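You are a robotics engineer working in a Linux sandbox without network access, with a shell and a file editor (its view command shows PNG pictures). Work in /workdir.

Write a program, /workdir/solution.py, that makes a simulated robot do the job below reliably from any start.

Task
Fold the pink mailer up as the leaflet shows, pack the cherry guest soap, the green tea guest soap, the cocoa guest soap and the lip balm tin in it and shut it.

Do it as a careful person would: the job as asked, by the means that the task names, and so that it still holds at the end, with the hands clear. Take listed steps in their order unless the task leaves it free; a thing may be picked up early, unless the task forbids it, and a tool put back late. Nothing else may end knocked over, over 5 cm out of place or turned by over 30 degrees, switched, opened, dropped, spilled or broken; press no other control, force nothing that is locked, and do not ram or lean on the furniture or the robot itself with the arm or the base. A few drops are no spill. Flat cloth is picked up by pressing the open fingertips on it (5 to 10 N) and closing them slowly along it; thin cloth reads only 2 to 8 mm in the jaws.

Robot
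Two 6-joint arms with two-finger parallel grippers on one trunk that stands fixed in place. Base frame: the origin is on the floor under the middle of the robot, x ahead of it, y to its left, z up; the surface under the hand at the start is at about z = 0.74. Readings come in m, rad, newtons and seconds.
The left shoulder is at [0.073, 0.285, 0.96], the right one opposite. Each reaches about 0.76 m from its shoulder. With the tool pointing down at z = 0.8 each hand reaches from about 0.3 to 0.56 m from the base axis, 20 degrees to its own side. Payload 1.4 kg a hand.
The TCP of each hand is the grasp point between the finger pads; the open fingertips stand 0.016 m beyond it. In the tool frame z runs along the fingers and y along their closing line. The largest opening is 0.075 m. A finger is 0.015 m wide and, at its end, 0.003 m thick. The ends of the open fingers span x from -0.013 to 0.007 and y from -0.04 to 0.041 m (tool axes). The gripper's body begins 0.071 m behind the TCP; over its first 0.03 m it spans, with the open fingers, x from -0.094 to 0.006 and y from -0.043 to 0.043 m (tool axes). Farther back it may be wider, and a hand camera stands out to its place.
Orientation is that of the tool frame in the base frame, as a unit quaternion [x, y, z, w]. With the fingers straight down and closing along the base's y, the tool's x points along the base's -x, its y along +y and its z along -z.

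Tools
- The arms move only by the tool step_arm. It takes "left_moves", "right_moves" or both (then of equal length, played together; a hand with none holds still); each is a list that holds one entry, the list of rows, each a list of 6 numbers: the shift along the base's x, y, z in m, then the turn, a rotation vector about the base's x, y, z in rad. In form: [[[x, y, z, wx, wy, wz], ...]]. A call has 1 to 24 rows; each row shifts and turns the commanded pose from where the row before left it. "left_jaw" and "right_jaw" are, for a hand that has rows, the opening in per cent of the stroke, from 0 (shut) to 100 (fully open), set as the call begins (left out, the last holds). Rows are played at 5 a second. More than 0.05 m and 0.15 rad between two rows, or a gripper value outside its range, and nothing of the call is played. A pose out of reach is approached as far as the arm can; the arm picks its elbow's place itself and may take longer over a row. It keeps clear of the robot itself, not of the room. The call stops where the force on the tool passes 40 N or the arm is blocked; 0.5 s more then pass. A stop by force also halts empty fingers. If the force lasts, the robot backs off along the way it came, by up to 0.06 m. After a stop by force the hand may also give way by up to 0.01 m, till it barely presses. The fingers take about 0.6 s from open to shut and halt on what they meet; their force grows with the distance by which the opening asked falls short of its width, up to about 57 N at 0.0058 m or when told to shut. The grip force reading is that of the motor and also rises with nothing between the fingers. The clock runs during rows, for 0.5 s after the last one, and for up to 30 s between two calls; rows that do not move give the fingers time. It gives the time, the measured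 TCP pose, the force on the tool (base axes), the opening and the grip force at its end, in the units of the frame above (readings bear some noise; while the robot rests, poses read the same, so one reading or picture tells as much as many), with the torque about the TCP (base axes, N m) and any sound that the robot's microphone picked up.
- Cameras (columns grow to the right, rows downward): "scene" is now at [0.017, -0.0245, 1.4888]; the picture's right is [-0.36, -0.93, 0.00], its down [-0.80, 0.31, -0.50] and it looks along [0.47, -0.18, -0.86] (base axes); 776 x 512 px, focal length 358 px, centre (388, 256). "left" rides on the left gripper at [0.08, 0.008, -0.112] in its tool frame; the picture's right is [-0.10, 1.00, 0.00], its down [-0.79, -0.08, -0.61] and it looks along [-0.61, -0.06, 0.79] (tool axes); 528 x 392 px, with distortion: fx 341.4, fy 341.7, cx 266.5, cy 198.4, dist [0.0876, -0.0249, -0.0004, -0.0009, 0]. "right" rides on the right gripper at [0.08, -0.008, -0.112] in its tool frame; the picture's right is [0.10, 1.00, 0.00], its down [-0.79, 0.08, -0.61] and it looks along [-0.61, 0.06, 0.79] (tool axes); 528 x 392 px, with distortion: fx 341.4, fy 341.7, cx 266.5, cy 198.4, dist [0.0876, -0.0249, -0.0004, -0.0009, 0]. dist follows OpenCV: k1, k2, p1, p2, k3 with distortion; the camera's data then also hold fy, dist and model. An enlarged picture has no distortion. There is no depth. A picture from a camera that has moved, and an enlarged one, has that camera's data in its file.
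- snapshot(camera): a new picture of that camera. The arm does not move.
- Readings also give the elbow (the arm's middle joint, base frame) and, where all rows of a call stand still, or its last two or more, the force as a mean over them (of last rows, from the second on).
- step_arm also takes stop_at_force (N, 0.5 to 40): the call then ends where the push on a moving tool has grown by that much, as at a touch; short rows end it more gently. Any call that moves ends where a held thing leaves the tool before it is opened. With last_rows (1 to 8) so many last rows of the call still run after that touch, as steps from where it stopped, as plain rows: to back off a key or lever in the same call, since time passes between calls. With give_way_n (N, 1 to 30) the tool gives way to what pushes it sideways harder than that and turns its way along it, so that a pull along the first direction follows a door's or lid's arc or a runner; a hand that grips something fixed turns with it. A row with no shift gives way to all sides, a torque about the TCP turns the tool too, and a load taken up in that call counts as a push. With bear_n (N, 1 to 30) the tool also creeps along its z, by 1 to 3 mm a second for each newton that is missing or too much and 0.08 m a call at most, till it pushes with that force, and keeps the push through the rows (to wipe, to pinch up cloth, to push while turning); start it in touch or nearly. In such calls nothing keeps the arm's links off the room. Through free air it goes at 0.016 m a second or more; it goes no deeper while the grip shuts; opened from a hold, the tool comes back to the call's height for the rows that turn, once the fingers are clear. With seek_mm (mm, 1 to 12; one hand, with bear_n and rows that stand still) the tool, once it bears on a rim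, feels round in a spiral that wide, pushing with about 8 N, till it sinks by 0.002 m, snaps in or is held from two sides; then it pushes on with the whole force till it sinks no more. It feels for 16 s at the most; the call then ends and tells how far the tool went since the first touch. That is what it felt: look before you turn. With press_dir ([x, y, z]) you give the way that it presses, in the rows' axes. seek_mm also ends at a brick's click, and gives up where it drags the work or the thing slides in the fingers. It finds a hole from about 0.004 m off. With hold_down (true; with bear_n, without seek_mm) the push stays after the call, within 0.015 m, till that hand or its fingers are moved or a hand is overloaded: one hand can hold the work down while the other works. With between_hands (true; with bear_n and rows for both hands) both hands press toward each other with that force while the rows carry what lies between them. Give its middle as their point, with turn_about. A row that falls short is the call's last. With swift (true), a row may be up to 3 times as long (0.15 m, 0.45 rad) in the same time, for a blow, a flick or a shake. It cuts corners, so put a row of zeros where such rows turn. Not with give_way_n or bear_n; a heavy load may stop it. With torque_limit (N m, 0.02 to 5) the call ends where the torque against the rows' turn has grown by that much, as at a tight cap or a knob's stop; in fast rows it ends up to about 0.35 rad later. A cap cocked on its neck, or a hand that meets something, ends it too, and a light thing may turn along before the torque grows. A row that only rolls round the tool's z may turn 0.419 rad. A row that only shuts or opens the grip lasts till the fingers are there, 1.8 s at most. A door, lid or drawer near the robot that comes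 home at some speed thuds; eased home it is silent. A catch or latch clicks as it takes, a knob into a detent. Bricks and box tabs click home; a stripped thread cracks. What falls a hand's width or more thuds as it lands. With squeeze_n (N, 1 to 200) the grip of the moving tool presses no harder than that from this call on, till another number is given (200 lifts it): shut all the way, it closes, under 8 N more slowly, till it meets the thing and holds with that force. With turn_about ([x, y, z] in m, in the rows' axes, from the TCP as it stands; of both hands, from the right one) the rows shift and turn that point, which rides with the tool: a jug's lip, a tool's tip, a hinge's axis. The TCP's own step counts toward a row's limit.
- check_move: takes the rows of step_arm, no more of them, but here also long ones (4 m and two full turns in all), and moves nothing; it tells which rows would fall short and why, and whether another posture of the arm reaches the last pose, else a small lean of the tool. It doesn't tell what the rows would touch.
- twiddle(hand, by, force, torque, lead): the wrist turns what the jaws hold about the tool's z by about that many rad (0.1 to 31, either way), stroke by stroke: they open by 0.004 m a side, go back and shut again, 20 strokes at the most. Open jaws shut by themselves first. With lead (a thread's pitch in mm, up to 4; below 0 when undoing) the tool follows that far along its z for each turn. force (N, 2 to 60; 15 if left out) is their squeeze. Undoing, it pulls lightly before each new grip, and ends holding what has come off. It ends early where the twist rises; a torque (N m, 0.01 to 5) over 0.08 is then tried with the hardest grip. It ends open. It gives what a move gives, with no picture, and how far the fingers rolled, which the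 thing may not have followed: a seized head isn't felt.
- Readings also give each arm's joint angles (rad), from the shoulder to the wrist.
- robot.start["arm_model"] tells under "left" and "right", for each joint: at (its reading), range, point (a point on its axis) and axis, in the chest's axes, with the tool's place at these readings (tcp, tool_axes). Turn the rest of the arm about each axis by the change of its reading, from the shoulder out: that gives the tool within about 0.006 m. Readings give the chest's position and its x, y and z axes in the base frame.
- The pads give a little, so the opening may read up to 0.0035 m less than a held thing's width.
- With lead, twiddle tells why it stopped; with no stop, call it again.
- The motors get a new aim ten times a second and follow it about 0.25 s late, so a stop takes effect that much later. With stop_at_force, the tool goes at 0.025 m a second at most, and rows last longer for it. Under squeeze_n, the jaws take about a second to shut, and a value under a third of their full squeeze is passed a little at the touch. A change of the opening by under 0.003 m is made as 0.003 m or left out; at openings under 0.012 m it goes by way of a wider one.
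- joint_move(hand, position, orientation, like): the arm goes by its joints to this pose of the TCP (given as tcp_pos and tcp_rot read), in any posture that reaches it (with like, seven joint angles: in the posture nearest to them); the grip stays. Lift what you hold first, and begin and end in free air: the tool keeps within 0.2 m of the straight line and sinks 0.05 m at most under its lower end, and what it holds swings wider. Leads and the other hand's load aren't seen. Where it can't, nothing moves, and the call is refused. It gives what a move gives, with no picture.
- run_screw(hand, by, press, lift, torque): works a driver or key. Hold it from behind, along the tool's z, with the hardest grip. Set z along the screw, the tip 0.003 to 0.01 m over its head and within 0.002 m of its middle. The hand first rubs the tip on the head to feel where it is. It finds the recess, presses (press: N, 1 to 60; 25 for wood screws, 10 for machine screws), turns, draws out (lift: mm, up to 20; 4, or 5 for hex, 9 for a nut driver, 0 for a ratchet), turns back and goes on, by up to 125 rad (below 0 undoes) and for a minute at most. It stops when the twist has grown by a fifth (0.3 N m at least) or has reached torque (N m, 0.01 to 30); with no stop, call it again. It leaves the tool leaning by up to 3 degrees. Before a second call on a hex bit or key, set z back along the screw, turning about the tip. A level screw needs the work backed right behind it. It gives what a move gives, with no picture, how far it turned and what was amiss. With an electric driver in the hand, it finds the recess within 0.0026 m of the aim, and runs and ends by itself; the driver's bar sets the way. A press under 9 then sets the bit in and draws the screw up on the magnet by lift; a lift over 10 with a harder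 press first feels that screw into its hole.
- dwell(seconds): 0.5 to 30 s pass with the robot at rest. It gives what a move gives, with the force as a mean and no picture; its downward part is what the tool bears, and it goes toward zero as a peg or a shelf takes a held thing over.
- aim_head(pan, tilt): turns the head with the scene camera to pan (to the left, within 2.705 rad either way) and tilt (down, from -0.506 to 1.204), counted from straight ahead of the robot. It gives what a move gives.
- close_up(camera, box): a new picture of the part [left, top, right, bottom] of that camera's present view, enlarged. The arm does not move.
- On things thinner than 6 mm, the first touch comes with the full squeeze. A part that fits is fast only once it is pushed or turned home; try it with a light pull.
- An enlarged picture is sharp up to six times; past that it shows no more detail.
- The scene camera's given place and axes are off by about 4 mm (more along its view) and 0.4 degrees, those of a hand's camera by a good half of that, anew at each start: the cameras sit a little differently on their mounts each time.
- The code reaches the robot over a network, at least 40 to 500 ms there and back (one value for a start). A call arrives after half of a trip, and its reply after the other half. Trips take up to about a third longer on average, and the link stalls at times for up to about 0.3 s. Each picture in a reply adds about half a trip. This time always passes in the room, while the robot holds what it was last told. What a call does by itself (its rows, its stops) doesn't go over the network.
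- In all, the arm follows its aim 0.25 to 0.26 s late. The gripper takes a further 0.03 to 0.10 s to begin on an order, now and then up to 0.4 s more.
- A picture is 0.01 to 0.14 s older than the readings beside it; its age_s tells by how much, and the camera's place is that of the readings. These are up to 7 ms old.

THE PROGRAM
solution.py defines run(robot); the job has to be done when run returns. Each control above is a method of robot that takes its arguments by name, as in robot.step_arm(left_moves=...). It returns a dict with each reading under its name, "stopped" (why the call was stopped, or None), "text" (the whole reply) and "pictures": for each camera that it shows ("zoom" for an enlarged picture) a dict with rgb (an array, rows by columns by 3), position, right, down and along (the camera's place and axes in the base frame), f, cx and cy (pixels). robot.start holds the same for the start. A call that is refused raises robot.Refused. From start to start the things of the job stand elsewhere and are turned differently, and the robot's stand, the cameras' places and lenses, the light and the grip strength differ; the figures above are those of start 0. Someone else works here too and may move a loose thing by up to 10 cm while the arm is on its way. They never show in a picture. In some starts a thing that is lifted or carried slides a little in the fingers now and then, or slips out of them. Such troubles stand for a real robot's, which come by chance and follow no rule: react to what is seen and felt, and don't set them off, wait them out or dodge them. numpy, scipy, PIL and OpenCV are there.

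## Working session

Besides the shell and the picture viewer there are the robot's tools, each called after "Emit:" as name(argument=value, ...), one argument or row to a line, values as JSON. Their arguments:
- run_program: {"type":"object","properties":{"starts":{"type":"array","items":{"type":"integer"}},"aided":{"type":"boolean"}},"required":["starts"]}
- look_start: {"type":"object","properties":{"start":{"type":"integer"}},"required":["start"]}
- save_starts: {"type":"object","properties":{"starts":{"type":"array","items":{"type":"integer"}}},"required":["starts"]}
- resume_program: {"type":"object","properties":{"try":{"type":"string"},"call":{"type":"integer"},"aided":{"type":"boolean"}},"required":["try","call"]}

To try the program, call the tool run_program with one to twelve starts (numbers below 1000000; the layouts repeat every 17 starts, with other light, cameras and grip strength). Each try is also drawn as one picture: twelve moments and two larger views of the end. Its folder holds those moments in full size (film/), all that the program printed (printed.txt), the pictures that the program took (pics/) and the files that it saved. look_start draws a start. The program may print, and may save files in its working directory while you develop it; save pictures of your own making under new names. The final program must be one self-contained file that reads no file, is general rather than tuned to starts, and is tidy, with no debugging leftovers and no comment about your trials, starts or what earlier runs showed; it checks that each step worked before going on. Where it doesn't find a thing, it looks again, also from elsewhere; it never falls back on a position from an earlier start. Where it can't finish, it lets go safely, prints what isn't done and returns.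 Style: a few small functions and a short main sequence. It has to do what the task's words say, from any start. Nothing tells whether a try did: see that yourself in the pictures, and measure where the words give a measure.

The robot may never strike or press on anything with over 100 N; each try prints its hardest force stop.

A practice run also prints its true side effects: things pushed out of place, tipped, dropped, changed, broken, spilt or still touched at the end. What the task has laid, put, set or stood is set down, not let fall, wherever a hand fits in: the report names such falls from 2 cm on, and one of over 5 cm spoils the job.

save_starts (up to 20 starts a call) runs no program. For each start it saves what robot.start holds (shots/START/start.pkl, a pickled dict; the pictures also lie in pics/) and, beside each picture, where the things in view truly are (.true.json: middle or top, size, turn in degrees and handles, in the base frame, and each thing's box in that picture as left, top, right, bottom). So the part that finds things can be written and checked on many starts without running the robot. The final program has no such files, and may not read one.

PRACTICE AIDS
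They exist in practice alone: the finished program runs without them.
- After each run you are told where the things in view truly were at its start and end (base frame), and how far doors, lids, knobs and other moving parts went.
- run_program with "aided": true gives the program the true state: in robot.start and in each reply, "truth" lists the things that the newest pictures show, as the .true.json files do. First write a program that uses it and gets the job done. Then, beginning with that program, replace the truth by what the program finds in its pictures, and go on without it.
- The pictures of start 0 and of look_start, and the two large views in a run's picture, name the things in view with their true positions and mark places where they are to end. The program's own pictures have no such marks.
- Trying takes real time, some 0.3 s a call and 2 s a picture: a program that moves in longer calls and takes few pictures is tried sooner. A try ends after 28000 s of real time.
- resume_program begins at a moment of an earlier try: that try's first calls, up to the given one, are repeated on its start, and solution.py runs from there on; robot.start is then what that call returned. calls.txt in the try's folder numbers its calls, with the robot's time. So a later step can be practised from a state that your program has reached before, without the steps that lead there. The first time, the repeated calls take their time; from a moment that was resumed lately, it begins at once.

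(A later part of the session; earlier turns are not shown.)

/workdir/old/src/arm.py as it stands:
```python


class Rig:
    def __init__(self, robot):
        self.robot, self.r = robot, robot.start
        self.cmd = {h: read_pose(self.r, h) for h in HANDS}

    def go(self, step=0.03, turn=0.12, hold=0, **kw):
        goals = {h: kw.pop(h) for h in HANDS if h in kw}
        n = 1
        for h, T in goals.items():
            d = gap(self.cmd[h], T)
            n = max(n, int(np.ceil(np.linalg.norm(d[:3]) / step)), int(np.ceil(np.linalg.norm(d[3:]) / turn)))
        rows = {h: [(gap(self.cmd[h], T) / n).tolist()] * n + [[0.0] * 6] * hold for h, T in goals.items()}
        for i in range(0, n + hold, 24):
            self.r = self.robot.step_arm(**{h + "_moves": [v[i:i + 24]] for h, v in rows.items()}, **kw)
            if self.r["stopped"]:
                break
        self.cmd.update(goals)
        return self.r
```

```bash
cd /workdir; cat src/e_rig.py dev.py
```

```text
class Trouble(Exception):
    pass


def tool(yaw, lean=0, toward=0):
    """Fingers down, turned by yaw, then leaned to point toward that azimuth (degrees)."""
    return rot(rot(Z, toward) @ -Y, lean) @ rot(Z, yaw) @ DOWN


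ANY_WAY = np.array([tool(yaw, lean, toward) for lean in range(0, 91, 10) for toward in range(0, 360 if lean else 1, 20)
                    for yaw in range(0, 360, 15)])
MARGINS = np.array([6, 10, 8, 6, 12])


class Rig:
    """The robot with what is known of its surroundings, and the ways to move among them."""

    def __init__(self, robot):
        self.robot, self.reply = robot, robot.start
        self.arms = {hand: Arm(hand, robot.start) for hand in SIDE}
        self.M, self.angles, self.clutter = None, {}, {}
        self.random = np.random.default_rng(0)

    def solids(self, angles={}, skip=()):
        parts = frames(angles.get("floor", self.M), {**self.angles, **angles}) if self.M is not None else {}
        return [PRISMS[name] @ inv(T) for name, T in parts.items() if name not in skip] + \
               [planes for name, planes in self.clutter.items() if name not in skip]

    def room(self, hand, q, opening, angles={}, skip=(), other=True, touching=True):
        """For joint angles: the slack to the joints' ends (degrees) and the gaps to shelf, table, things and other arm."""
        arm, mate = self.arms[hand], self.arms[OTHER[hand]]
        read, true = spheres(hand, q, opening), arm.balls(q, opening)
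        use = ~AT_TIP if touching else RADII > 0
        gaps = [np.degrees(np.minimum(q - LOW, HIGH - q).min(-1)), np.minimum(shelf_gap(read), shelf_gap(true) + 5),
                (true[..., 2] - RADII)[..., use].min(-1) - TABLE, np.full(q.shape[:-1], 99.0), np.full(q.shape[:-1], 99.0)]
        if solids := self.solids(angles, skip):
            gaps[3] = solid_gap(true[..., use, :], RADII[use], solids)
        if other:
            gaps[4] = np.minimum(arm_gap(read, spheres(mate.hand, mate.aim, mate.opening)),
                                 arm_gap(true, mate.balls(mate.q, mate.opening)) + 5)
        return np.stack(gaps, -1)

    def play(self, paths, step=30.0, turn=0.12, rest=0, **options):
        """Leads each given hand through its list of joint angles; returns whether all went as told."""
        rows = {}
        for hand, path in paths.items():
            arm, poses = self.arms[hand], []
            for a, b in zip([arm.aim] + list(path), path):
                fine = chain(hand, np.linspace(a, b, 9))[6] @ TCP
                d = np.array([gap(A, B) for A, B in zip(fine, fine[1:])])
                count = int(8 * max(norm(d[:, :3]).max() / step, norm(d[:, 3:]).max() / turn)) + 1
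                poses += list(chain(hand, np.linspace(a, b, count + 1)[1:])[6] @ TCP)
            poses = [chain(hand, arm.aim)[6] @ TCP] + poses
            rows[hand] = [(gap(A, B) * [0.001, 0.001, 0.001, 1, 1, 1]).tolist() for A, B in zip(poses, poses[1:])]
            arm.aim = path[-1]
        count = max(map(len, rows.values())) + rest
        for i in range(0, count, 24):
            moves = {hand + "_moves": [(r + [[0.0] * 6] * count)[i:min(i + 24, count)]] for hand, r in rows.items()}
            self.reply = self.robot.step_arm(**moves, **options)
            for arm in self.arms.values():
                arm.read(self.reply)
            if self.reply["stopped"] or any("out of reach" in key for key in self.reply):
                for arm in self.arms.values():
                    arm.aim = arm.q
                return False
        return True

    def go(self, hand, *path, jaw=None, **options):
        if jaw is not None:
            options[hand + "_jaw"] = float(np.clip(jaw / 0.75, 0, 100))
        return self.play({hand: path or [self.arms[hand].aim]}, **options)

    def route(self, hand, goal, opening, skip=()):
        """A clear way through joint space, by growing a tree from either end and then cutting corners."""
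        start = self.arms[hand].aim
        ends = self.room(hand, np.array([start, goal]), opening, skip=skip, touching=False)
        weights = np.array([4, 4, 3, 2, 2, 1])

        def clear(a, b):
            q = np.linspace(a, b, int(norm((b - a) * weights) / 0.1) + 2)
            need = MARGINS * [1, 1.5, 3, 3, 2]
            for end, at in zip(ends, (start, goal)):
                need = np.minimum(need, end - 1 + 12 * norm((q - at) * weights)[:, None])
            return (self.room(hand, q, opening, skip=skip, touching=False) >= need).all()

        trees, way = [[[start]], [[goal]]], [start, goal] if clear(start, goal) else None
        for k in range(600):
            if way:
                break
            mine, theirs = trees[k % 2], trees[1 - k % 2]
            to = np.clip(start + self.random.random() * (goal - start) + self.random.normal(0, 0.2 + k / 600, 6), LOW, HIGH)
            branch = min(mine, key=lambda b: norm((b[-1] - to) * weights))
            to = branch[-1] + (to - branch[-1]) * min(1, self.random.uniform(0.3, 1.5) / norm((to - branch[-1]) * weights))
            if clear(branch[-1], to):
                mine.append(branch + [to])
                near = min(theirs, key=lambda b: norm((b[-1] - to) * weights))
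                if clear(to, near[-1]):
                    way = (mine[-1] + near[::-1])[::1 - 2 * (k % 2)]
        if not way:
            return None
        short = [0]
        while short[-1] < len(way) - 1:
            i = short[-1]
            short.append(next(j for j in range(len(way) - 1, i, -1) if j == i + 1 or clear(way[i], way[j])))
        return [way[i] for i in short[1:]]

    def travel(self, hand, goal, jaw=None, skip=()):
        opening = self.arms[hand].opening
        way = self.route(hand, goal, opening if jaw is None else max(jaw, opening), skip)
        if way is None or not self.go(hand, *way, jaw=jaw):
            raise Trouble(f"the {hand} hand finds no clear way")
import glob,pickle,os,copy,time
for _f in sorted(glob.glob('/workdir/src/*.py')): exec(compile(open(_f).read(),_f,'exec'))
np.set_printoptions(precision=1,suppress=True,linewidth=200)
NM={'F':'front','B':'back','LID':'lid','T':'tuck','lo':'left outer','lt':'left top','li':'left inner','ro':'right outer','rt':'right top','ri':'right inner','lfe':'left front ear','rfe':'right front ear','lbe':'left back ear','rbe':'right back ear','lw':'left wing','rw':'right wing'}
SN={v:k for k,v in NM.items()}
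def tname(n):
    n=n[12:].replace(' wall','').replace('lid wing','wing'); return 'tuck' if 'tuck' in n else n
def sn(a): return np.sin(np.radians(a))
def cs(a): return np.cos(np.radians(a))
def long(a): return {NM.get(k,k):v for k,v in a.items()}
class Spy:
    def __init__(s,robot,n): s.robot,s.n,s.start,s.Refused=robot,n,robot.start,robot.Refused
    def __getattr__(s,k):
        def f(**kw):
            s.n+=1
            return getattr(s.robot,k)(**kw)
        return f
class Dev(Rig):
    def __init__(s,robot,start,resume=None):
        Rig.__init__(s,Spy(robot,resume[1] if resume else 0)); s.log=open('log.txt','w'); s.states={}; s.last=None
        cal=pickle.load(open(f'/workdir/cal_{start}.pkl','rb'))
        for h in SIDE: e=cal[h][:17].copy(); e[12:15]*=1e3; s.arms[h].errors=e
        if resume:
            st=pickle.load(open(f'/workdir/runs/{resume[0]}/states.pkl','rb')); s.states={k:v for k,v in st.items() if k<=resume[1]}
            arms,s.M,s.cam,s.angles,s.clutter=copy.deepcopy(s.states[max(s.states)])
            for h in SIDE: s.arms[h].__dict__.update(arms[h])
        else: s.cam={k:v for k,v in robot.start['pictures']['scene'].items() if k!='rgb'}
        s.truth(robot.start)
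    def truth(s,r):
        s.seen={}
        for t in r.get('truth') or []:
            if t['name']=='pink mailer':
                s.mt=(t['centre'],t['yaw'],t['tilt'])
                if not getattr(s,'frozen',0) and t['tilt']<3: s.M=pose([*np.array(t['centre'][:2])*1e3,740],rot(Z,t['yaw']+90))
            elif 'now' in t: s.seen[tname(t['name'])]=t['now']
            elif 'board' in t['name']: s.clutter[t['name']]=prism([(-40,-100),(40,-100),(40,100),(-40,100)],0,26)@inv(pose([*np.array(t['centre'][:2])*1e3,740],rot(Z,t['yaw'])))
        s.changed={k:v for k,v in s.seen.items() if abs(v-s.angles.get(k,0))>.4}
        s.angles.update(s.changed)
    def at(s,h): return (inv(s.M)@s.arms[h].tip())[:3,3]
    def note(s,tag='',hands=()):
        o=f"{s.robot.n} {tag} "+' '.join(f"{h[0]}{s.at(h)} P{s.arms[h].push()@s.M[:3,:3]}"+(f" w{s.arms[h].opening:.1f}/{s.reply[h+'_finger_force']:.0f}" if s.arms[h].opening>1 else '') for h in hands)
        o+=' '+' '.join(f'{SN.get(k,k)}={v:g}' for k,v in s.changed.items())
        if s.last!=getattr(s,'mt',None): o+=f' M{s.mt}'; s.last=s.mt
        if hands:
            if s.reply['stopped']: o+=f" STOP {s.reply['stopped'][:260]}"
            for k,v in s.reply.items():
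                if 'sound' in k or 'micro' in k or 'reach' in k or 'heard' in k: o+=f' [{k}: {v}]'
        print(o,file=s.log,flush=True)
        s.states[s.robot.n]=copy.deepcopy(({h:vars(a) for h,a in s.arms.items()},s.M,s.cam,s.angles,s.clutter)); pickle.dump(s.states,open('states.pkl','wb'))
    def play(s,paths,tag='',**kw):
        ok=Rig.play(s,paths,**kw); s.truth(s.reply); s.note(tag,list(paths))
        if any('out of reach' in k for k in s.reply): raise Exception('reach')
        return ok
    def q(s,h,p,R): return s.arms[h].solve(s.M@pose(p,R))
    def mv(s,h,p,R,tag='',F=(0,0,0),**kw):
        return s.go(h,s.arms[h].leaning(s.q(h,p,R),s.M[:3,:3]@F),tag=tag,**kw)
    def fly(s,h,p,R,jaw=None): s.travel(h,s.q(h,p,R),jaw)
    def press(s,h,F,tag='press',q=None,**kw):
        a=s.arms[h]; s.go(h,a.leaning(a.q if q is None else q,s.M[:3,:3]@F),tag=tag,**kw)
    def servo(s,h,p,R,tag='',n=1,cap=12,**kw):
        a=s.arms[h]
        for i in range(n):
            s.go(h,s.q(h,p,R)+(a.aim-a.q)*(1 if i else .9),tag=tag,**kw)
            if norm(a.push())>cap: return False
            if norm(s.at(h)-p)<1.5: break
        return True
    def hold(s,h,p,R,N=20,jaw=0,up=30):
        s.fly(h,(*p,up),R,jaw); s.mv(h,(*p,6),R); s.mv(h,(*p,0),R,F=[0,0,-5]); s.press(h,[0,0,-N])
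    def look(s,p=(0,0,30),half=130):
        c=s.cam; q=(apply(s.M,p)-np.array(c['position'])*1e3)@np.array([c['right'],c['down'],c['along']]).T; x,y=q[:2]/q[2]*c['f']+[c['cx'],c['cy']]; k=half/q[2]*c['f']
        s.truth(s.robot.close_up(camera='scene',box=[int(max(x-1.5*k,0)),int(max(y-k,0)),int(min(x+1.5*k,776)),int(min(y+k,512))])); s.note('look')
    def snap(s,c='scene'): s.truth(s.robot.snapshot(camera=c)); s.note('snap')
    def pt(s,name,p,**kw): return apply(frames(np.eye(4),{**s.angles,**long(kw)})[NM.get(name,name)],p)
    def pick(s,h,keys,pref=None,opening=0,other=True,skip=(),cands=None):
        "keys: (tip, angles[, turn])"
        R=ANY_WAY if cands is None else np.array(cands)
        sc=np.zeros(len(R)) if pref is None else pref(R)
        idx=np.nonzero(sc>-50)[0]; m=np.full((len(idx),5),999.)
        for k in keys:
            P=k[0](R[idx]) if callable(k[0]) else k[0]
            m=np.minimum(m,s.room(h,s.q(h,P,(k[2] if len(k)>2 else np.eye(3))@R[idx]),opening,long(k[1]),[NM.get(k,k) for k in skip],other))
        v=np.minimum(m/[12,25,15,12,30],1).min(1)*10+sc[idx]+np.minimum(m/[30,50,30,30,60],1).sum(1)*.3
        i=v.argmax(); B=R[idx[i]]
        print('   pick',h,f'lean {np.degrees(np.arccos(-B[2,2])):.0f} toward {np.degrees(np.arctan2(B[1,2],B[0,2])):.0f} x-az {np.degrees(np.arctan2(B[1,0],B[0,0])):.0f}',m[i],file=s.log,flush=True)
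        return B
    def pinch(s,h,A,d,R0,tilt,w=63,N=22,S=12,look=False,slide=8):
        "A: tip place of inner finger (2d), d: unit direction toward the edge"
        d=np.array([*d,0.]); ax=np.cross(d,Z); A=np.array([*A,3.]); arm=s.arms[h]
        def at(a,w,dz=0): Rt=rot(ax,a); return A+Rt@d*w/2+[0,0,dz],Rt@R0
        s.fly(h,*at(-2.5,w,30),jaw=75); s.servo(h,*at(-2.5,w,10),n=3)
        s.mv(h,*at(-2.5,w,0),F=[0,0,-6]); s.mv(h,*at(-2.5,w,0),F=[0,0,-N])
        s.go(h,jaw=w-slide,rest=3,squeeze_n=200); s.go(h,jaw=0,rest=4,squeeze_n=S)
        w2=arm.opening; A=A+d*(w-w2-2); side=np.sign(R0[:,1]@d)
        for a in np.linspace(0,tilt,4)[1:]:
            s.go(h,arm.leaning(s.q(h,*at(a,w2+2)),[0,0,-N],[0,-side*w2/2,0],s.M[:3,:3]@ax*150),tag=f'tilt{a:.0f}',turn=.1)
        if look: s.look(at(0,w)[0],90)
        s.mv(h,*at(tilt,w2,3),'open',jaw=75,rest=2); 
        p,R=at(tilt,w2,10); s.mv(h,p-R[:,2]*25,R,'off')
TWO=[rot(Z,y)@rot(Y,l)@DOWN for y in range(0,360,15) for l in range(-50,51,10)]

def drag(s,h,P,R,goal,N=8):
    s.hold(h,P,R,N=N,jaw=75); a=s.arms[h]; T=a.tip(); D=goal@inv(s.M); d=gap(s.M,goal); way=[]
    for f in np.linspace(0,1,5)[1:]:
        Mi=pose(s.M[:3,3]+f*d[:3],spin(f*d[3:])@s.M[:3,:3]); way.append(a.leaning(a.solve(Mi@inv(s.M)@T),np.r_[d[:2]/norm(d[:2])*N*.45*(f<1),-N]))
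    s.go(h,*way,tag='drag',step=15)
def arc(s,h,hold,R,panel,P,angs,Rad,T,N,ff=.5,tag='',off=np.zeros(3),**kw):
    a=s.arms[h]; b=s.arms[OTHER[h]]; name=NM.get(panel,panel); par,at,ax,_=PANELS[name]; A=[];B=[]
    for an,r,t in zip(angs,np.broadcast_to(Rad,len(angs)),np.broadcast_to(T,len(angs))):
        p=s.pt(panel,P,**{panel:an}); c=s.pt(par,[*at,1.5]); w=frames(np.eye(4),s.angles)[par][:3,:3]@ax
        rad=p-c; rad-=w*(rad@w); rad/=norm(rad); F=s.M[:3,:3]@(-r*rad+t*np.cross(w,rad))
        A.append(a.leaning(s.q(h,p+off,R),F,R.T@-off)); B.append(b.leaning(hold,[*(-ff*F[:2]),-N]))
    return s.play({h:A,OTHER[h]:B},tag=tag or f'arc{angs[-1]}',**kw)
Dev.drag=drag; Dev.arc=arc

def pinch(s,h,E,d,R0,tilt,N,S,Rp,L=63,M=250,steps=(10,20,30,38),inset=8):
    "E: point on the edge (2d), d: outward unit direction"
    d=np.array([*d,0.]); ax=np.cross(d,Z); arm=s.arms[h]; side=np.sign(R0[:,1]@d); W=s.M[:3,:3]; name=None
    A=np.array([*E,3.])-d*(L+inset)
    def at(a,w,dz=0): Rt=rot(ax,a); return A+Rt@d*w/2+[0,0,dz],Rt@R0
    s.fly(h,*at(-2.5,75,25),jaw=75); s.servo(h,*at(-2.5,75,9),n=3)
    s.go(h,arm.leaning(s.q(h,*at(-2.5,75)),[0,0,-6],[0,-side*18,0]))
    w=L+inset
    s.go(h,arm.leaning(s.q(h,*at(-2.5,w)),[0,0,-N],[0,-side*24,0]),arm.leaning(s.q(h,*at(-2.5,w)),[0,0,-N]-W@d*Rp,[0,-side*30,0]),rest=1)
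    s.go(h,jaw=0,rest=5,squeeze_n=S,tag=f'N{N} S{S} R{Rp}')
    for a in steps:
        s.go(h,arm.leaning(s.q(h,*at(a,w)),[0,0,-N]-W@d*Rp,[0,-side*w/2,0],W@ax*M*min(1,a/25)),tag=f'tilt{a:.0f}',turn=.06)
        if arm.opening<40: break
    s.go(h,s.q(h,*at(a,w,3)),jaw=75,rest=1); p,R=at(a,w,10); s.mv(h,p-R[:,2]*20,R,'off')
Dev.pinch=pinch

HOLDS=np.array([tool(y,l,t) for l in range(0,51,10) for t in range(0,360 if l else 1,20) for y in range(0,360,30)])
def lean_many(h,q,F):
    fr=chain(h,q); sg=SIDE[h]
    J=np.stack([np.cross(f[:,:3,:3]@ax,fr[6][:,:3,3]-f[:,:3,3]) for f,ax in zip(fr,(-sg*Z,Y,Y,Y,-sg*X,-sg*Z))],1)
    return J@np.array(F,float)/STIFFNESS
def holder(s,h,spots,keys,N=15,skip=(),opening=0):
    "keys: (q of the other arm, its opening, angles)"
    a=s.arms[h]; b=s.arms[OTHER[h]]; t0=time.time()
    P=np.array([(*p[:2],3.) for p in spots]); cost=np.repeat([p[2] if len(p)>2 else 0 for p in spots],len(HOLDS))
    T=pose(P[:,None],HOLDS[None]).reshape(-1,4,4); q=a.solve(s.M@T)
    dq=lean_many(h,q,[0,0,-N]); lag=abs(dq[:,3:5]).max(1)
    ok=(np.minimum(q-LOW,HIGH-q).min(1)>.12)&(np.minimum(q+dq-LOW,HIGH-q-dq).min(1)>.08)&(lag<.135); T,q,dq,lag,cost=T[ok],q[ok],dq[ok],lag[ok],cost[ok]
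    m=np.full((len(q),5),999.); B=a.balls(q,opening); C=spheres(h,q+dq,opening)
    for qo,op,ang in keys:
        m=np.minimum(m,s.room(h,q,opening,long(ang),skip,False)); m[:,4]=np.minimum(m[:,4],np.minimum(arm_gap(B,b.balls(qo,op))+5,arm_gap(C,spheres(b.hand,qo,op))))
    v=np.minimum(m/[15,25,12,10,35],1).min(1)*10+np.minimum(m/[30,50,30,30,60],1).sum(1)*.3-lag*5-cost
    i=v.argmax(); R=T[i,:3,:3]
    print('   holder',h,T[i,:2,3],f'lean {np.degrees(np.arccos(-R[2,2])):.0f} toward {np.degrees(np.arctan2(R[1,2],R[0,2])):.0f} lag {lag[i]:.2f}',m[i],f'{time.time()-t0:.1f}s',file=s.log,flush=True)
    return T[i,:2,3],R
def hold(s,h,p,R,N=15,jaw=0,up=25):
    a=s.arms[h]; s.fly(h,(*p,up),R,jaw); s.go(h,s.q(h,(*p,9),R)+(a.aim-a.q)*.5)
    s.go(h,a.leaning(s.q(h,(*p,2),R),[0,0,-4]),step=4,turn=.02); s.press(h,[0,0,-N],step=8,turn=.06); return a.q
Dev.holder=holder; Dev.hold=hold

class Walk:
    def __init__(k,g,h,E,d,R0,w=40):
        k.g,k.h,k.E,k.d,k.R0,k.w=g,h,np.array([*E,1.]),np.array([*d,0.]),R0,w; side=np.sign(R0[:,1]@k.d)
        k.S=np.array([6,side*w/2,0]); k.L=np.array([-6,side*w/2,0]); k.ax=np.cross(k.d,Z)
    def ori(k,psi,gam,lam): R0=k.R0; return rot(k.ax,-lam)@rot(np.cross(R0[:,0],Z),-gam)@rot(np.cross(R0[:,0],-k.d),-psi)@R0
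    def q(k,p,R,pt): return k.g.q(k.h,p-R@pt,R)
    def step(k,p,R,F,tag,pt,hq=None,N=15,**kw):
        g=k.g; arm=g.arms[k.h]; F=g.M[:3,:3]@np.array(F,float); P={k.h:[arm.leaning(k.q(p,R,pt),F,pt)]}
        if hq is not None: P[OTHER[k.h]]=[g.arms[OTHER[k.h]].leaning(hq,[*(-.4*F[:2]),-N])]
        g.play(P,tag=tag,**{'step':6,'turn':.08,**kw})
        T=inv(g.M)@arm.tip(); print('      S',apply(T,k.S),'L',apply(T,k.L),file=g.log)
    def run(k,Rad=4,lift=10,lam=32,hq=None,N=15,gam=25):
        g,h,E,d,L=k.g,k.h,k.E,k.d,k.L; arm=g.arms[h]; R=k.ori(7,0,6)
        g.servo(h,E+d*8+[0,0,10]-R@L,R,n=2)
        g.go(h,arm.leaning(k.q(E+d*6-Z,R,L),[0,0,-3],L),step=4,turn=.02)
        k.step(E-Z,R,-d*Rad-2*Z,'butt',L,hq,N,rest=1)
        k.step(E+lift*Z,R,-d*Rad+.5*Z,'lift',L,hq,N)
        k.step(E+lift*Z,k.ori(7,gam,6),-d*Rad+.5*Z,'roll',L,hq,N)
        k.step(E+(lift-3)*Z,k.ori(0,gam,lam),-d*Rad+.5*Z,'lean',L,hq,N)

class Fake:
    Refused=Exception
    def __init__(s,n):
        s.start=pickle.load(open(f'/workdir/shots/{n}/start.pkl','rb'))
        import json; j=json.load(open(f'/workdir/shots/{n}/pics/000_scene.true.json')); s.start['truth']=j if isinstance(j,list) else j.get('things',j)
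def offline(n):
    import sys; os.makedirs('/tmp/off',exist_ok=True); os.chdir('/tmp/off')
    g=Dev(Fake(n),14); g.log=sys.stdout
    for a in g.arms.values(): a.errors[:]=0
    return g

def trial(k,hq,N,Rad=5,lift=8,psi=7,gam=25,lam0=6,lam=30,psi2=-3,sg=1,turn=.14,pre=0):
    "sg=1: L leads and S drops; -1: S leads and L drops"
    g,h,E,d=k.g,k.h,k.E,k.d; arm=g.arms[h]; o=g.arms[OTHER[h]]; A,B=(k.L,k.S)[::sg]; W=g.M[:3,:3]
    ori=lambda p,ga,l:k.ori(sg*p,sg*ga,l)
    lean=lambda p,R,F,pt:arm.leaning(k.q(p,R,pt),W@np.array(F,float),pt)
    R=ori(psi,pre,lam0); log=g.log; g.log=open('detail.txt','a')
    g.go(h,k.q(E+d*10+10*Z,R,A))
    g.go(h,lean(E+d*7-Z,R,[0,0,-3],A),step=4,turn=.02)
    H=o.leaning(hq,[*(.4*Rad*(W@d)[:2]),-N])
    g.play({h:[lean(E-Z,R,-d*Rad-2*Z,A)],o.hand:[H]},step=8,turn=.06); z0=apply(inv(g.M)@arm.tip(),A)
    F=-d*Rad+.5*Z; top=E+lift*Z
    way=[lean(top,R,F+3*Z,A),lean(top,ori(psi,gam,lam0),F+2*Z,A),lean(top,ori(psi2,gam,lam),F*.6+2*Z,A)]
    g.go(h,*way,turn=turn); b1=g.angles.get('back',0); p1=apply(inv(g.M)@arm.tip(),B)
    g.go(h,lean(E+2*Z,ori(psi2,gam,lam),-d*3,B),step=10); b2=g.angles.get('back',0); p2=apply(inv(g.M)@arm.tip(),B)
    g.go(h,k.q(E+d*20+8*Z,ori(psi2,gam,lam),B))
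    g.log=log; print(f'R{Rad} lift{lift} psi{psi} gam{gam} lam0={lam0} sg{sg} pre{pre}: butt',z0,'walk',b1,p1,'under',b2,p2,'rest',g.angles.get('back',0),g.angles.get('front',0),g.mt,file=log,flush=True)

def pinch2(s,h,E,d,R0,N,S,L=60,inset=7,M=70,steps=(10,25,40,55),fly=True):
    d=np.array([*d,0.]); ax=np.cross(d,Z); arm=s.arms[h]; side=np.sign(R0[:,1]@d); W=s.M[:3,:3]
    A=np.array([*E,3.])-d*(L+inset); w=L+inset
    def at(a,w,dz=0): Rt=rot(ax,a); return A+Rt@d*w/2+[0,0,dz],Rt@R0
    if fly: s.fly(h,*at(-2.5,75,25),jaw=75)
    s.servo(h,*at(-2.5,75,9),n=2)
    s.go(h,arm.leaning(s.q(h,*at(-2.5,75,-1)),[0,0,-5]),step=4,turn=.02)
    s.go(h,arm.leaning(s.q(h,*at(-2.5,75)),[0,0,-N],[0,-side*24,0]),step=8,turn=.06)
    s.go(h,arm.leaning(s.q(h,*at(-2.5,w)),[0,0,-N],[0,-side*24,0]),jaw=0,rest=6,squeeze_n=S,tag=f'N{N} S{S}')
    for a in steps:
        r=L*np.array([cs(a),sn(a)])+[inset,0]; t=np.degrees(np.arctan2(r[1],r[0]))
        s.go(h,arm.leaning(s.q(h,*at(t,norm(r))),[0,0,-N],[0,-side*w/2,0],W@ax*M*min(1,a/25)),tag=f'tilt{a:.0f}',turn=.08)
        if arm.opening<40: break
    s.go(h,s.q(h,*at(t,w,3)),jaw=75,rest=1,squeeze_n=200); p,R=at(t,w,10); s.mv(h,p-R[:,2]*30,R,'off')
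Dev.pinch2=pinch2

def cam(k,hq,N,Rad=3,psi=8,gam=30,lam0=9,lam=32,psi2=-3,sg=1,turn=.08,Fz=2,pan='back',lift=0):
    g,h,E,d=k.g,k.h,k.E*[1,1,0],k.d; arm=g.arms[h]; o=g.arms[OTHER[h]]; A,B=(k.L,k.S)[::sg]; W=g.M[:3,:3]
    ori=lambda p,ga,l:k.ori(sg*p,sg*ga,l)
    lean=lambda p,R,F,pt:arm.leaning(k.q(p,R,pt),W@np.array(F,float),pt)
    R=ori(psi,0,lam0); log=g.log; g.log=open('detail.txt','a')
    g.go(h,k.q(E+d*14+8*Z,R,A),jaw=k.w)
    g.go(h,lean(E+d*9-Z,R,[0,0,-3],A),step=5,turn=.03)
    H=o.leaning(hq,[*(.4*Rad*(W@d)[:2]),-N]); F=-d*(Rad+.4*Fz)-Fz*Z
    g.play({h:[lean(E-Z,R,F,A)],o.hand:[H]},step=8,turn=.06); T=inv(g.M)@arm.tip(); z0=apply(T,A); P=apply(T,B)
    st=lambda:f"{g.angles.get(pan,0):.1f}/{g.angles.get('front' if pan=='back' else pan.replace('outer','inner'),0):.1f}"
    up=lift*Z
    way=[lean(P+up,R,F*[1,1,-.5],B)] if lift else []
    way+=[lean(P+up,ori(psi,gam*.7,lam0),F,B),lean(P+up,ori(psi2,gam,lam),F,B)]
    g.go(h,*way,turn=turn); b1=st(); p1=apply(inv(g.M)@arm.tip(),B)
    g.go(h,lean(E-d*6,ori(psi2,gam,lam+8),-d*3.5-Z,B),step=8); b2=st(); p2=apply(inv(g.M)@arm.tip(),B)
    g.go(h,k.q(E+d*15+6*Z,ori(psi2,gam,lam-10),B))
    r=st()
    g.go(h,k.q(E-d*12+25*Z,ori(0,0,15),B)); g.go(h,lean(E-d*12+Z,ori(0,0,15),[0,0,-4],B),step=8); g.go(h,k.q(E+25*Z,ori(0,0,15),B))
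    g.log=log; print(f'R{Rad} psi{psi} gam{gam} lam0={lam0} sg{sg} lift{lift} turn{turn}: butt',z0,'cam',b1,p1,'up',b2,p2,'rest',r,'flat',st(),file=log,flush=True)

def enter(k,hq,N,Rad=5.5,psi=8,gam=28,lam0=9,lam=34,sg=1,lam2=40):
    g,h,E,d=k.g,k.h,k.E*[1,1,0],k.d; arm=g.arms[h]; o=g.arms[OTHER[h]]; A,B=(k.L,k.S)[::sg]; W=g.M[:3,:3]
    ori=lambda p,ga,l:k.ori(sg*p,sg*ga,l)
    lean=lambda p,R,F,pt:arm.leaning(k.q(p,R,pt),W@np.array(F,float),pt)
    R=ori(psi,0,lam0)
    g.travel(h,k.q(E+d*12+25*Z,R,A),jaw=75); g.go(h,k.q(E+d*12+8*Z,R,A)+(arm.aim-arm.q)*.5)
    g.go(h,lean(E+d*9-Z,R,[0,0,-3],A),step=5,turn=.03)
    H=o.leaning(hq,[*(.4*Rad*(W@d)[:2]),-N]); F=-d*(Rad+.8)-2*Z
    g.play({h:[lean(E-Z,R,F,A)],o.hand:[H]},step=8,turn=.06,tag='butt'); P=apply(inv(g.M)@arm.tip(),B)
    g.go(h,lean(P,ori(psi,gam*.7,lam0),F,B),lean(P,ori(-3,gam,lam),F,B),lean(P,ori(0,gam,lam2),F*.8,B),turn=.11,tag='cam')
def swung(p,b,f): return apply(about([64,0,1.5],rot(Y,b))@frames(np.eye(4),{'front':f})['front'],p)
def park(g,h,**kw): g.travel(h,joints(h,pose([330,330*SIDE[h],920],tool(0))),**kw)
def leave(g,h,up=30,**kw):
    a=g.arms[h]; g.go(h,a.q,a.solve(pose(up*Z)@a.tip()),tag='leave',**kw)

def part(g,name,st): st=long(st); return frames(st.get('floor',g.M),{**g.angles,**st})[NM.get(name,name)]
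def carry(g,h,name,G,states,F=(0,0,0),T=(0,0,0),pt=(0,0,0)):
    a=g.arms[h]; W=g.M[:3,:3]
    return [a.leaning(a.solve(part(g,name,st)@G),W@np.array(F,float),pt,W@np.array(T,float)) for st in states]
def tipped(M,b,at=-64): return M@about([at,0,0],rot(Y,b))
def rolled(M,b,at): return M@about([0,at,0],rot(X,b))
def grip(p,ang,flip):
    "hand pose in the flat drawing: pointing along azimuth ang in the card's plane"
    z=rot(Z,ang)@X; y=Z*flip; return pose([*p,1.5],np.c_[np.cross(y,z),y,z])

GOOD=np.array([14,25,12,10,30.])
def worry(m): 
    x=np.maximum(1-m/GOOD,0); return (x*x*8+x*2).sum(-1)+np.maximum(1-m/(2.5*GOOD),0).sum(-1)*.3
FING=np.array([(x,y*s_,z) for z,xs,y in ((0,(-6,6),3),(-10,(-14,6),4),(-20,(-23,6),5.5),(-30,(-31,6),7),(-42,(-41,6),11)) for x in xs for s_ in (1,-1)],float)
def key(g,panel,P,st,also=(),cost=None,back=0,Rs=ANY_WAY,face=-1):
    "the closed fingers under a panel"
    T=part(g,panel,st); W=g.M[:3,:3]; R=W@Rs; Rl=T[:3,:3].T@R; pts=np.array([*P,0])+FING@Rl.transpose(0,2,1)
    ins=np.min([(pts[...,:2]@PRISMS[NM.get(n,n)][:8,:2].T+PRISMS[NM.get(n,n)][:8,3]).max(-1) for n in (panel,*also)],0)<2
    t=np.where(ins,-face*pts[...,2],-99).max(1)+back
    tip=np.c_[np.tile(P,(len(R),1)),face*t+(3 if face>0 else 0)]
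    c=np.where(-face*Rl[:,2,2]>-.72,0,np.inf)+t/40+(0 if cost is None else cost(Rs))
    return dict(T=pose(apply(T,tip),R),c=c,st=long(st),n=-face*T[:3,2])
def sweep(g,h,keys,opening=0,other=False,skip=(),K=150,wd=1.5):
    a=g.arms[h]; best=None; t0=time.time()
    for k in keys:
        q=a.solve(k['T']); ok=(np.minimum(q-LOW,HIGH-q).min(1)>.08)&np.isfinite(k['c']); q=q[ok]; idx=np.nonzero(ok)[0]
        m=g.room(h,q,k.get('w',opening),k['st'],[NM.get(n,n) for n in k.get('skip',skip)],other); c=worry(m)+k['c'][ok]
        if best is not None:
            D=(q*q).sum(1)[:,None]+(pq*pq).sum(1)-2*q@pq.T; D=D*wd+best; frm=D.argmin(1); c=c+D.min(1)
        else: frm=np.zeros(len(q),int)
        top=np.argsort(c)[:K*4]; best,pq=c[top],q[top]; k.update(q=pq,frm=frm[top],m=m[top],idx=idx[top])
    i=0; out=[]
    for k in keys[::-1]:
        R=g.M[:3,:3].T@k['T'][k['idx'][i],:3,:3]; out.append((k['q'][i],f"lean {np.degrees(np.arccos(-R[2,2])):.0f} to {np.degrees(np.arctan2(R[1,2],R[0,2])):.0f} x{np.degrees(np.arctan2(R[1,0],R[0,0])):.0f} {k['m'][i]}")); i=k['frm'][i]
    print(f'   sweep {h} cost {best[0]:.1f} {time.time()-t0:.1f}s',*['\n       '+o[1] for o in out[::-1]],file=g.log,flush=True)
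    return [o[0] for o in out[::-1]],best[0]
def back_keys(g,h,B0):
    s=SIDE[h]; wn=h+' wing'; ks=[key(g,'lid',(195,s*175),{'B':B0},(wn,),back=0)]
    ks=[key(g,'lid',(195,s*v),{'B':B,'LID':L},(wn,),back=bk) for B,L,v,bk in ((B0,0,125,8),(B0+12,6,115,0),(50,13,108,0),(72,13,98,0),(92,13,85,0),(108,13,78,0))]
    return ks

def ear_keys(g,h,end,st={}):
    s=SIDE[h]; n=f'{h} {end} ear'; sg=1 if end=='back' else -1
    return [key(g,n,(sg*(64+hh),s*(99.8+r)),{**st,n:e},back=bk) for e,hh,r,bk in ((0,32,44,9),(0,32,44,0),(35,34,44,0),(70,36,42,0),(105,36,40,0))]
def ear_keys(g,h,end,st={}):
    s=SIDE[h]; n=f'{h} {end} ear'; sg=1 if end=='back' else -1; B0=g.angles['back']; e0=g.angles.get(n,0)
    return [key(g,n,(sg*(64+hh),s*(99.8+r)),{**st,n:e,**({'B':B} if sg>0 else {})},back=bk) for e,hh,r,bk,B in ((e0,28,44,10,B0),(e0,28,44,0,B0),(25,24,44,0,88),(55,24,44,0,92),(85,28,42,0,90),(120,30,40,0,85))]
def side_R(g,h,lam,pitch,yaw=0): return rot(X,-SIDE[h]*lam)@rot(Y,-pitch)@tool(yaw)
def flap(h,a,b1,b2=None): return {h+' outer':a,h+' top':b1,h+' inner':b1 if b2 is None else b2}
def moved(k,d): return dict(k,T=pose(np.array(d,float))@k['T'])
def sideq(g,o,u,v,z,lam=0,w=0,F=(0,0),pitch=22):
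    s=SIDE[o]; R=side_R(g,o,lam,pitch*(1-lam/50)); pt=np.array([0,-s*w/2,0]); q=g.q(o,np.array([u,s*v,z])-R@pt,R)
    return g.arms[o].leaning(q,g.M[:3,:3]@[0,s*F[0],F[1]],pt)
def choose_grip(g,h,name,Gs,states,skip=(),w=40,back=50,other=True,cost=0):
    a=g.arms[h]; Gs=np.array(Gs); sk=[NM.get(n,n) for n in (name,*skip)]
    T0=part(g,name,states[0])@Gs; m=g.room(h,a.solve(T0@pose([0,0,-back])),w,long(states[0]),(),other); m=np.minimum(m,g.room(h,a.solve(T0),w,long(states[0]),sk,other))
    for st in states: m=np.minimum(m,g.room(h,a.solve(part(g,name,st)@Gs),3,long(st),sk,other))
    c=worry(m)+cost; i=c.argmin(); print('   grip',h,name,Gs[i,:2,3],f'ang {np.degrees(np.arctan2(Gs[i,1,2],Gs[i,0,2])):.0f} flip {Gs[i,2,1]:.0f} cost {c[i]:.1f}',m[i],file=g.log,flush=True)
    return Gs[i]
def take(g,h,name,G,st={},w=40,back=50):
    a=g.arms[h]; T=part(g,name,st)@G
    g.travel(h,a.solve(T@pose([0,0,-back])),jaw=w); g.go(h,a.solve(T),step=20); g.go(h,jaw=0,rest=2,squeeze_n=200,tag='grip')
def drop(g,h,w=30,back=55):
    a=g.arms[h]; g.go(h,a.q); g.go(h,jaw=w,rest=1); g.go(h,a.solve(a.tip()@pose([0,0,-back])),tag='let go')
```

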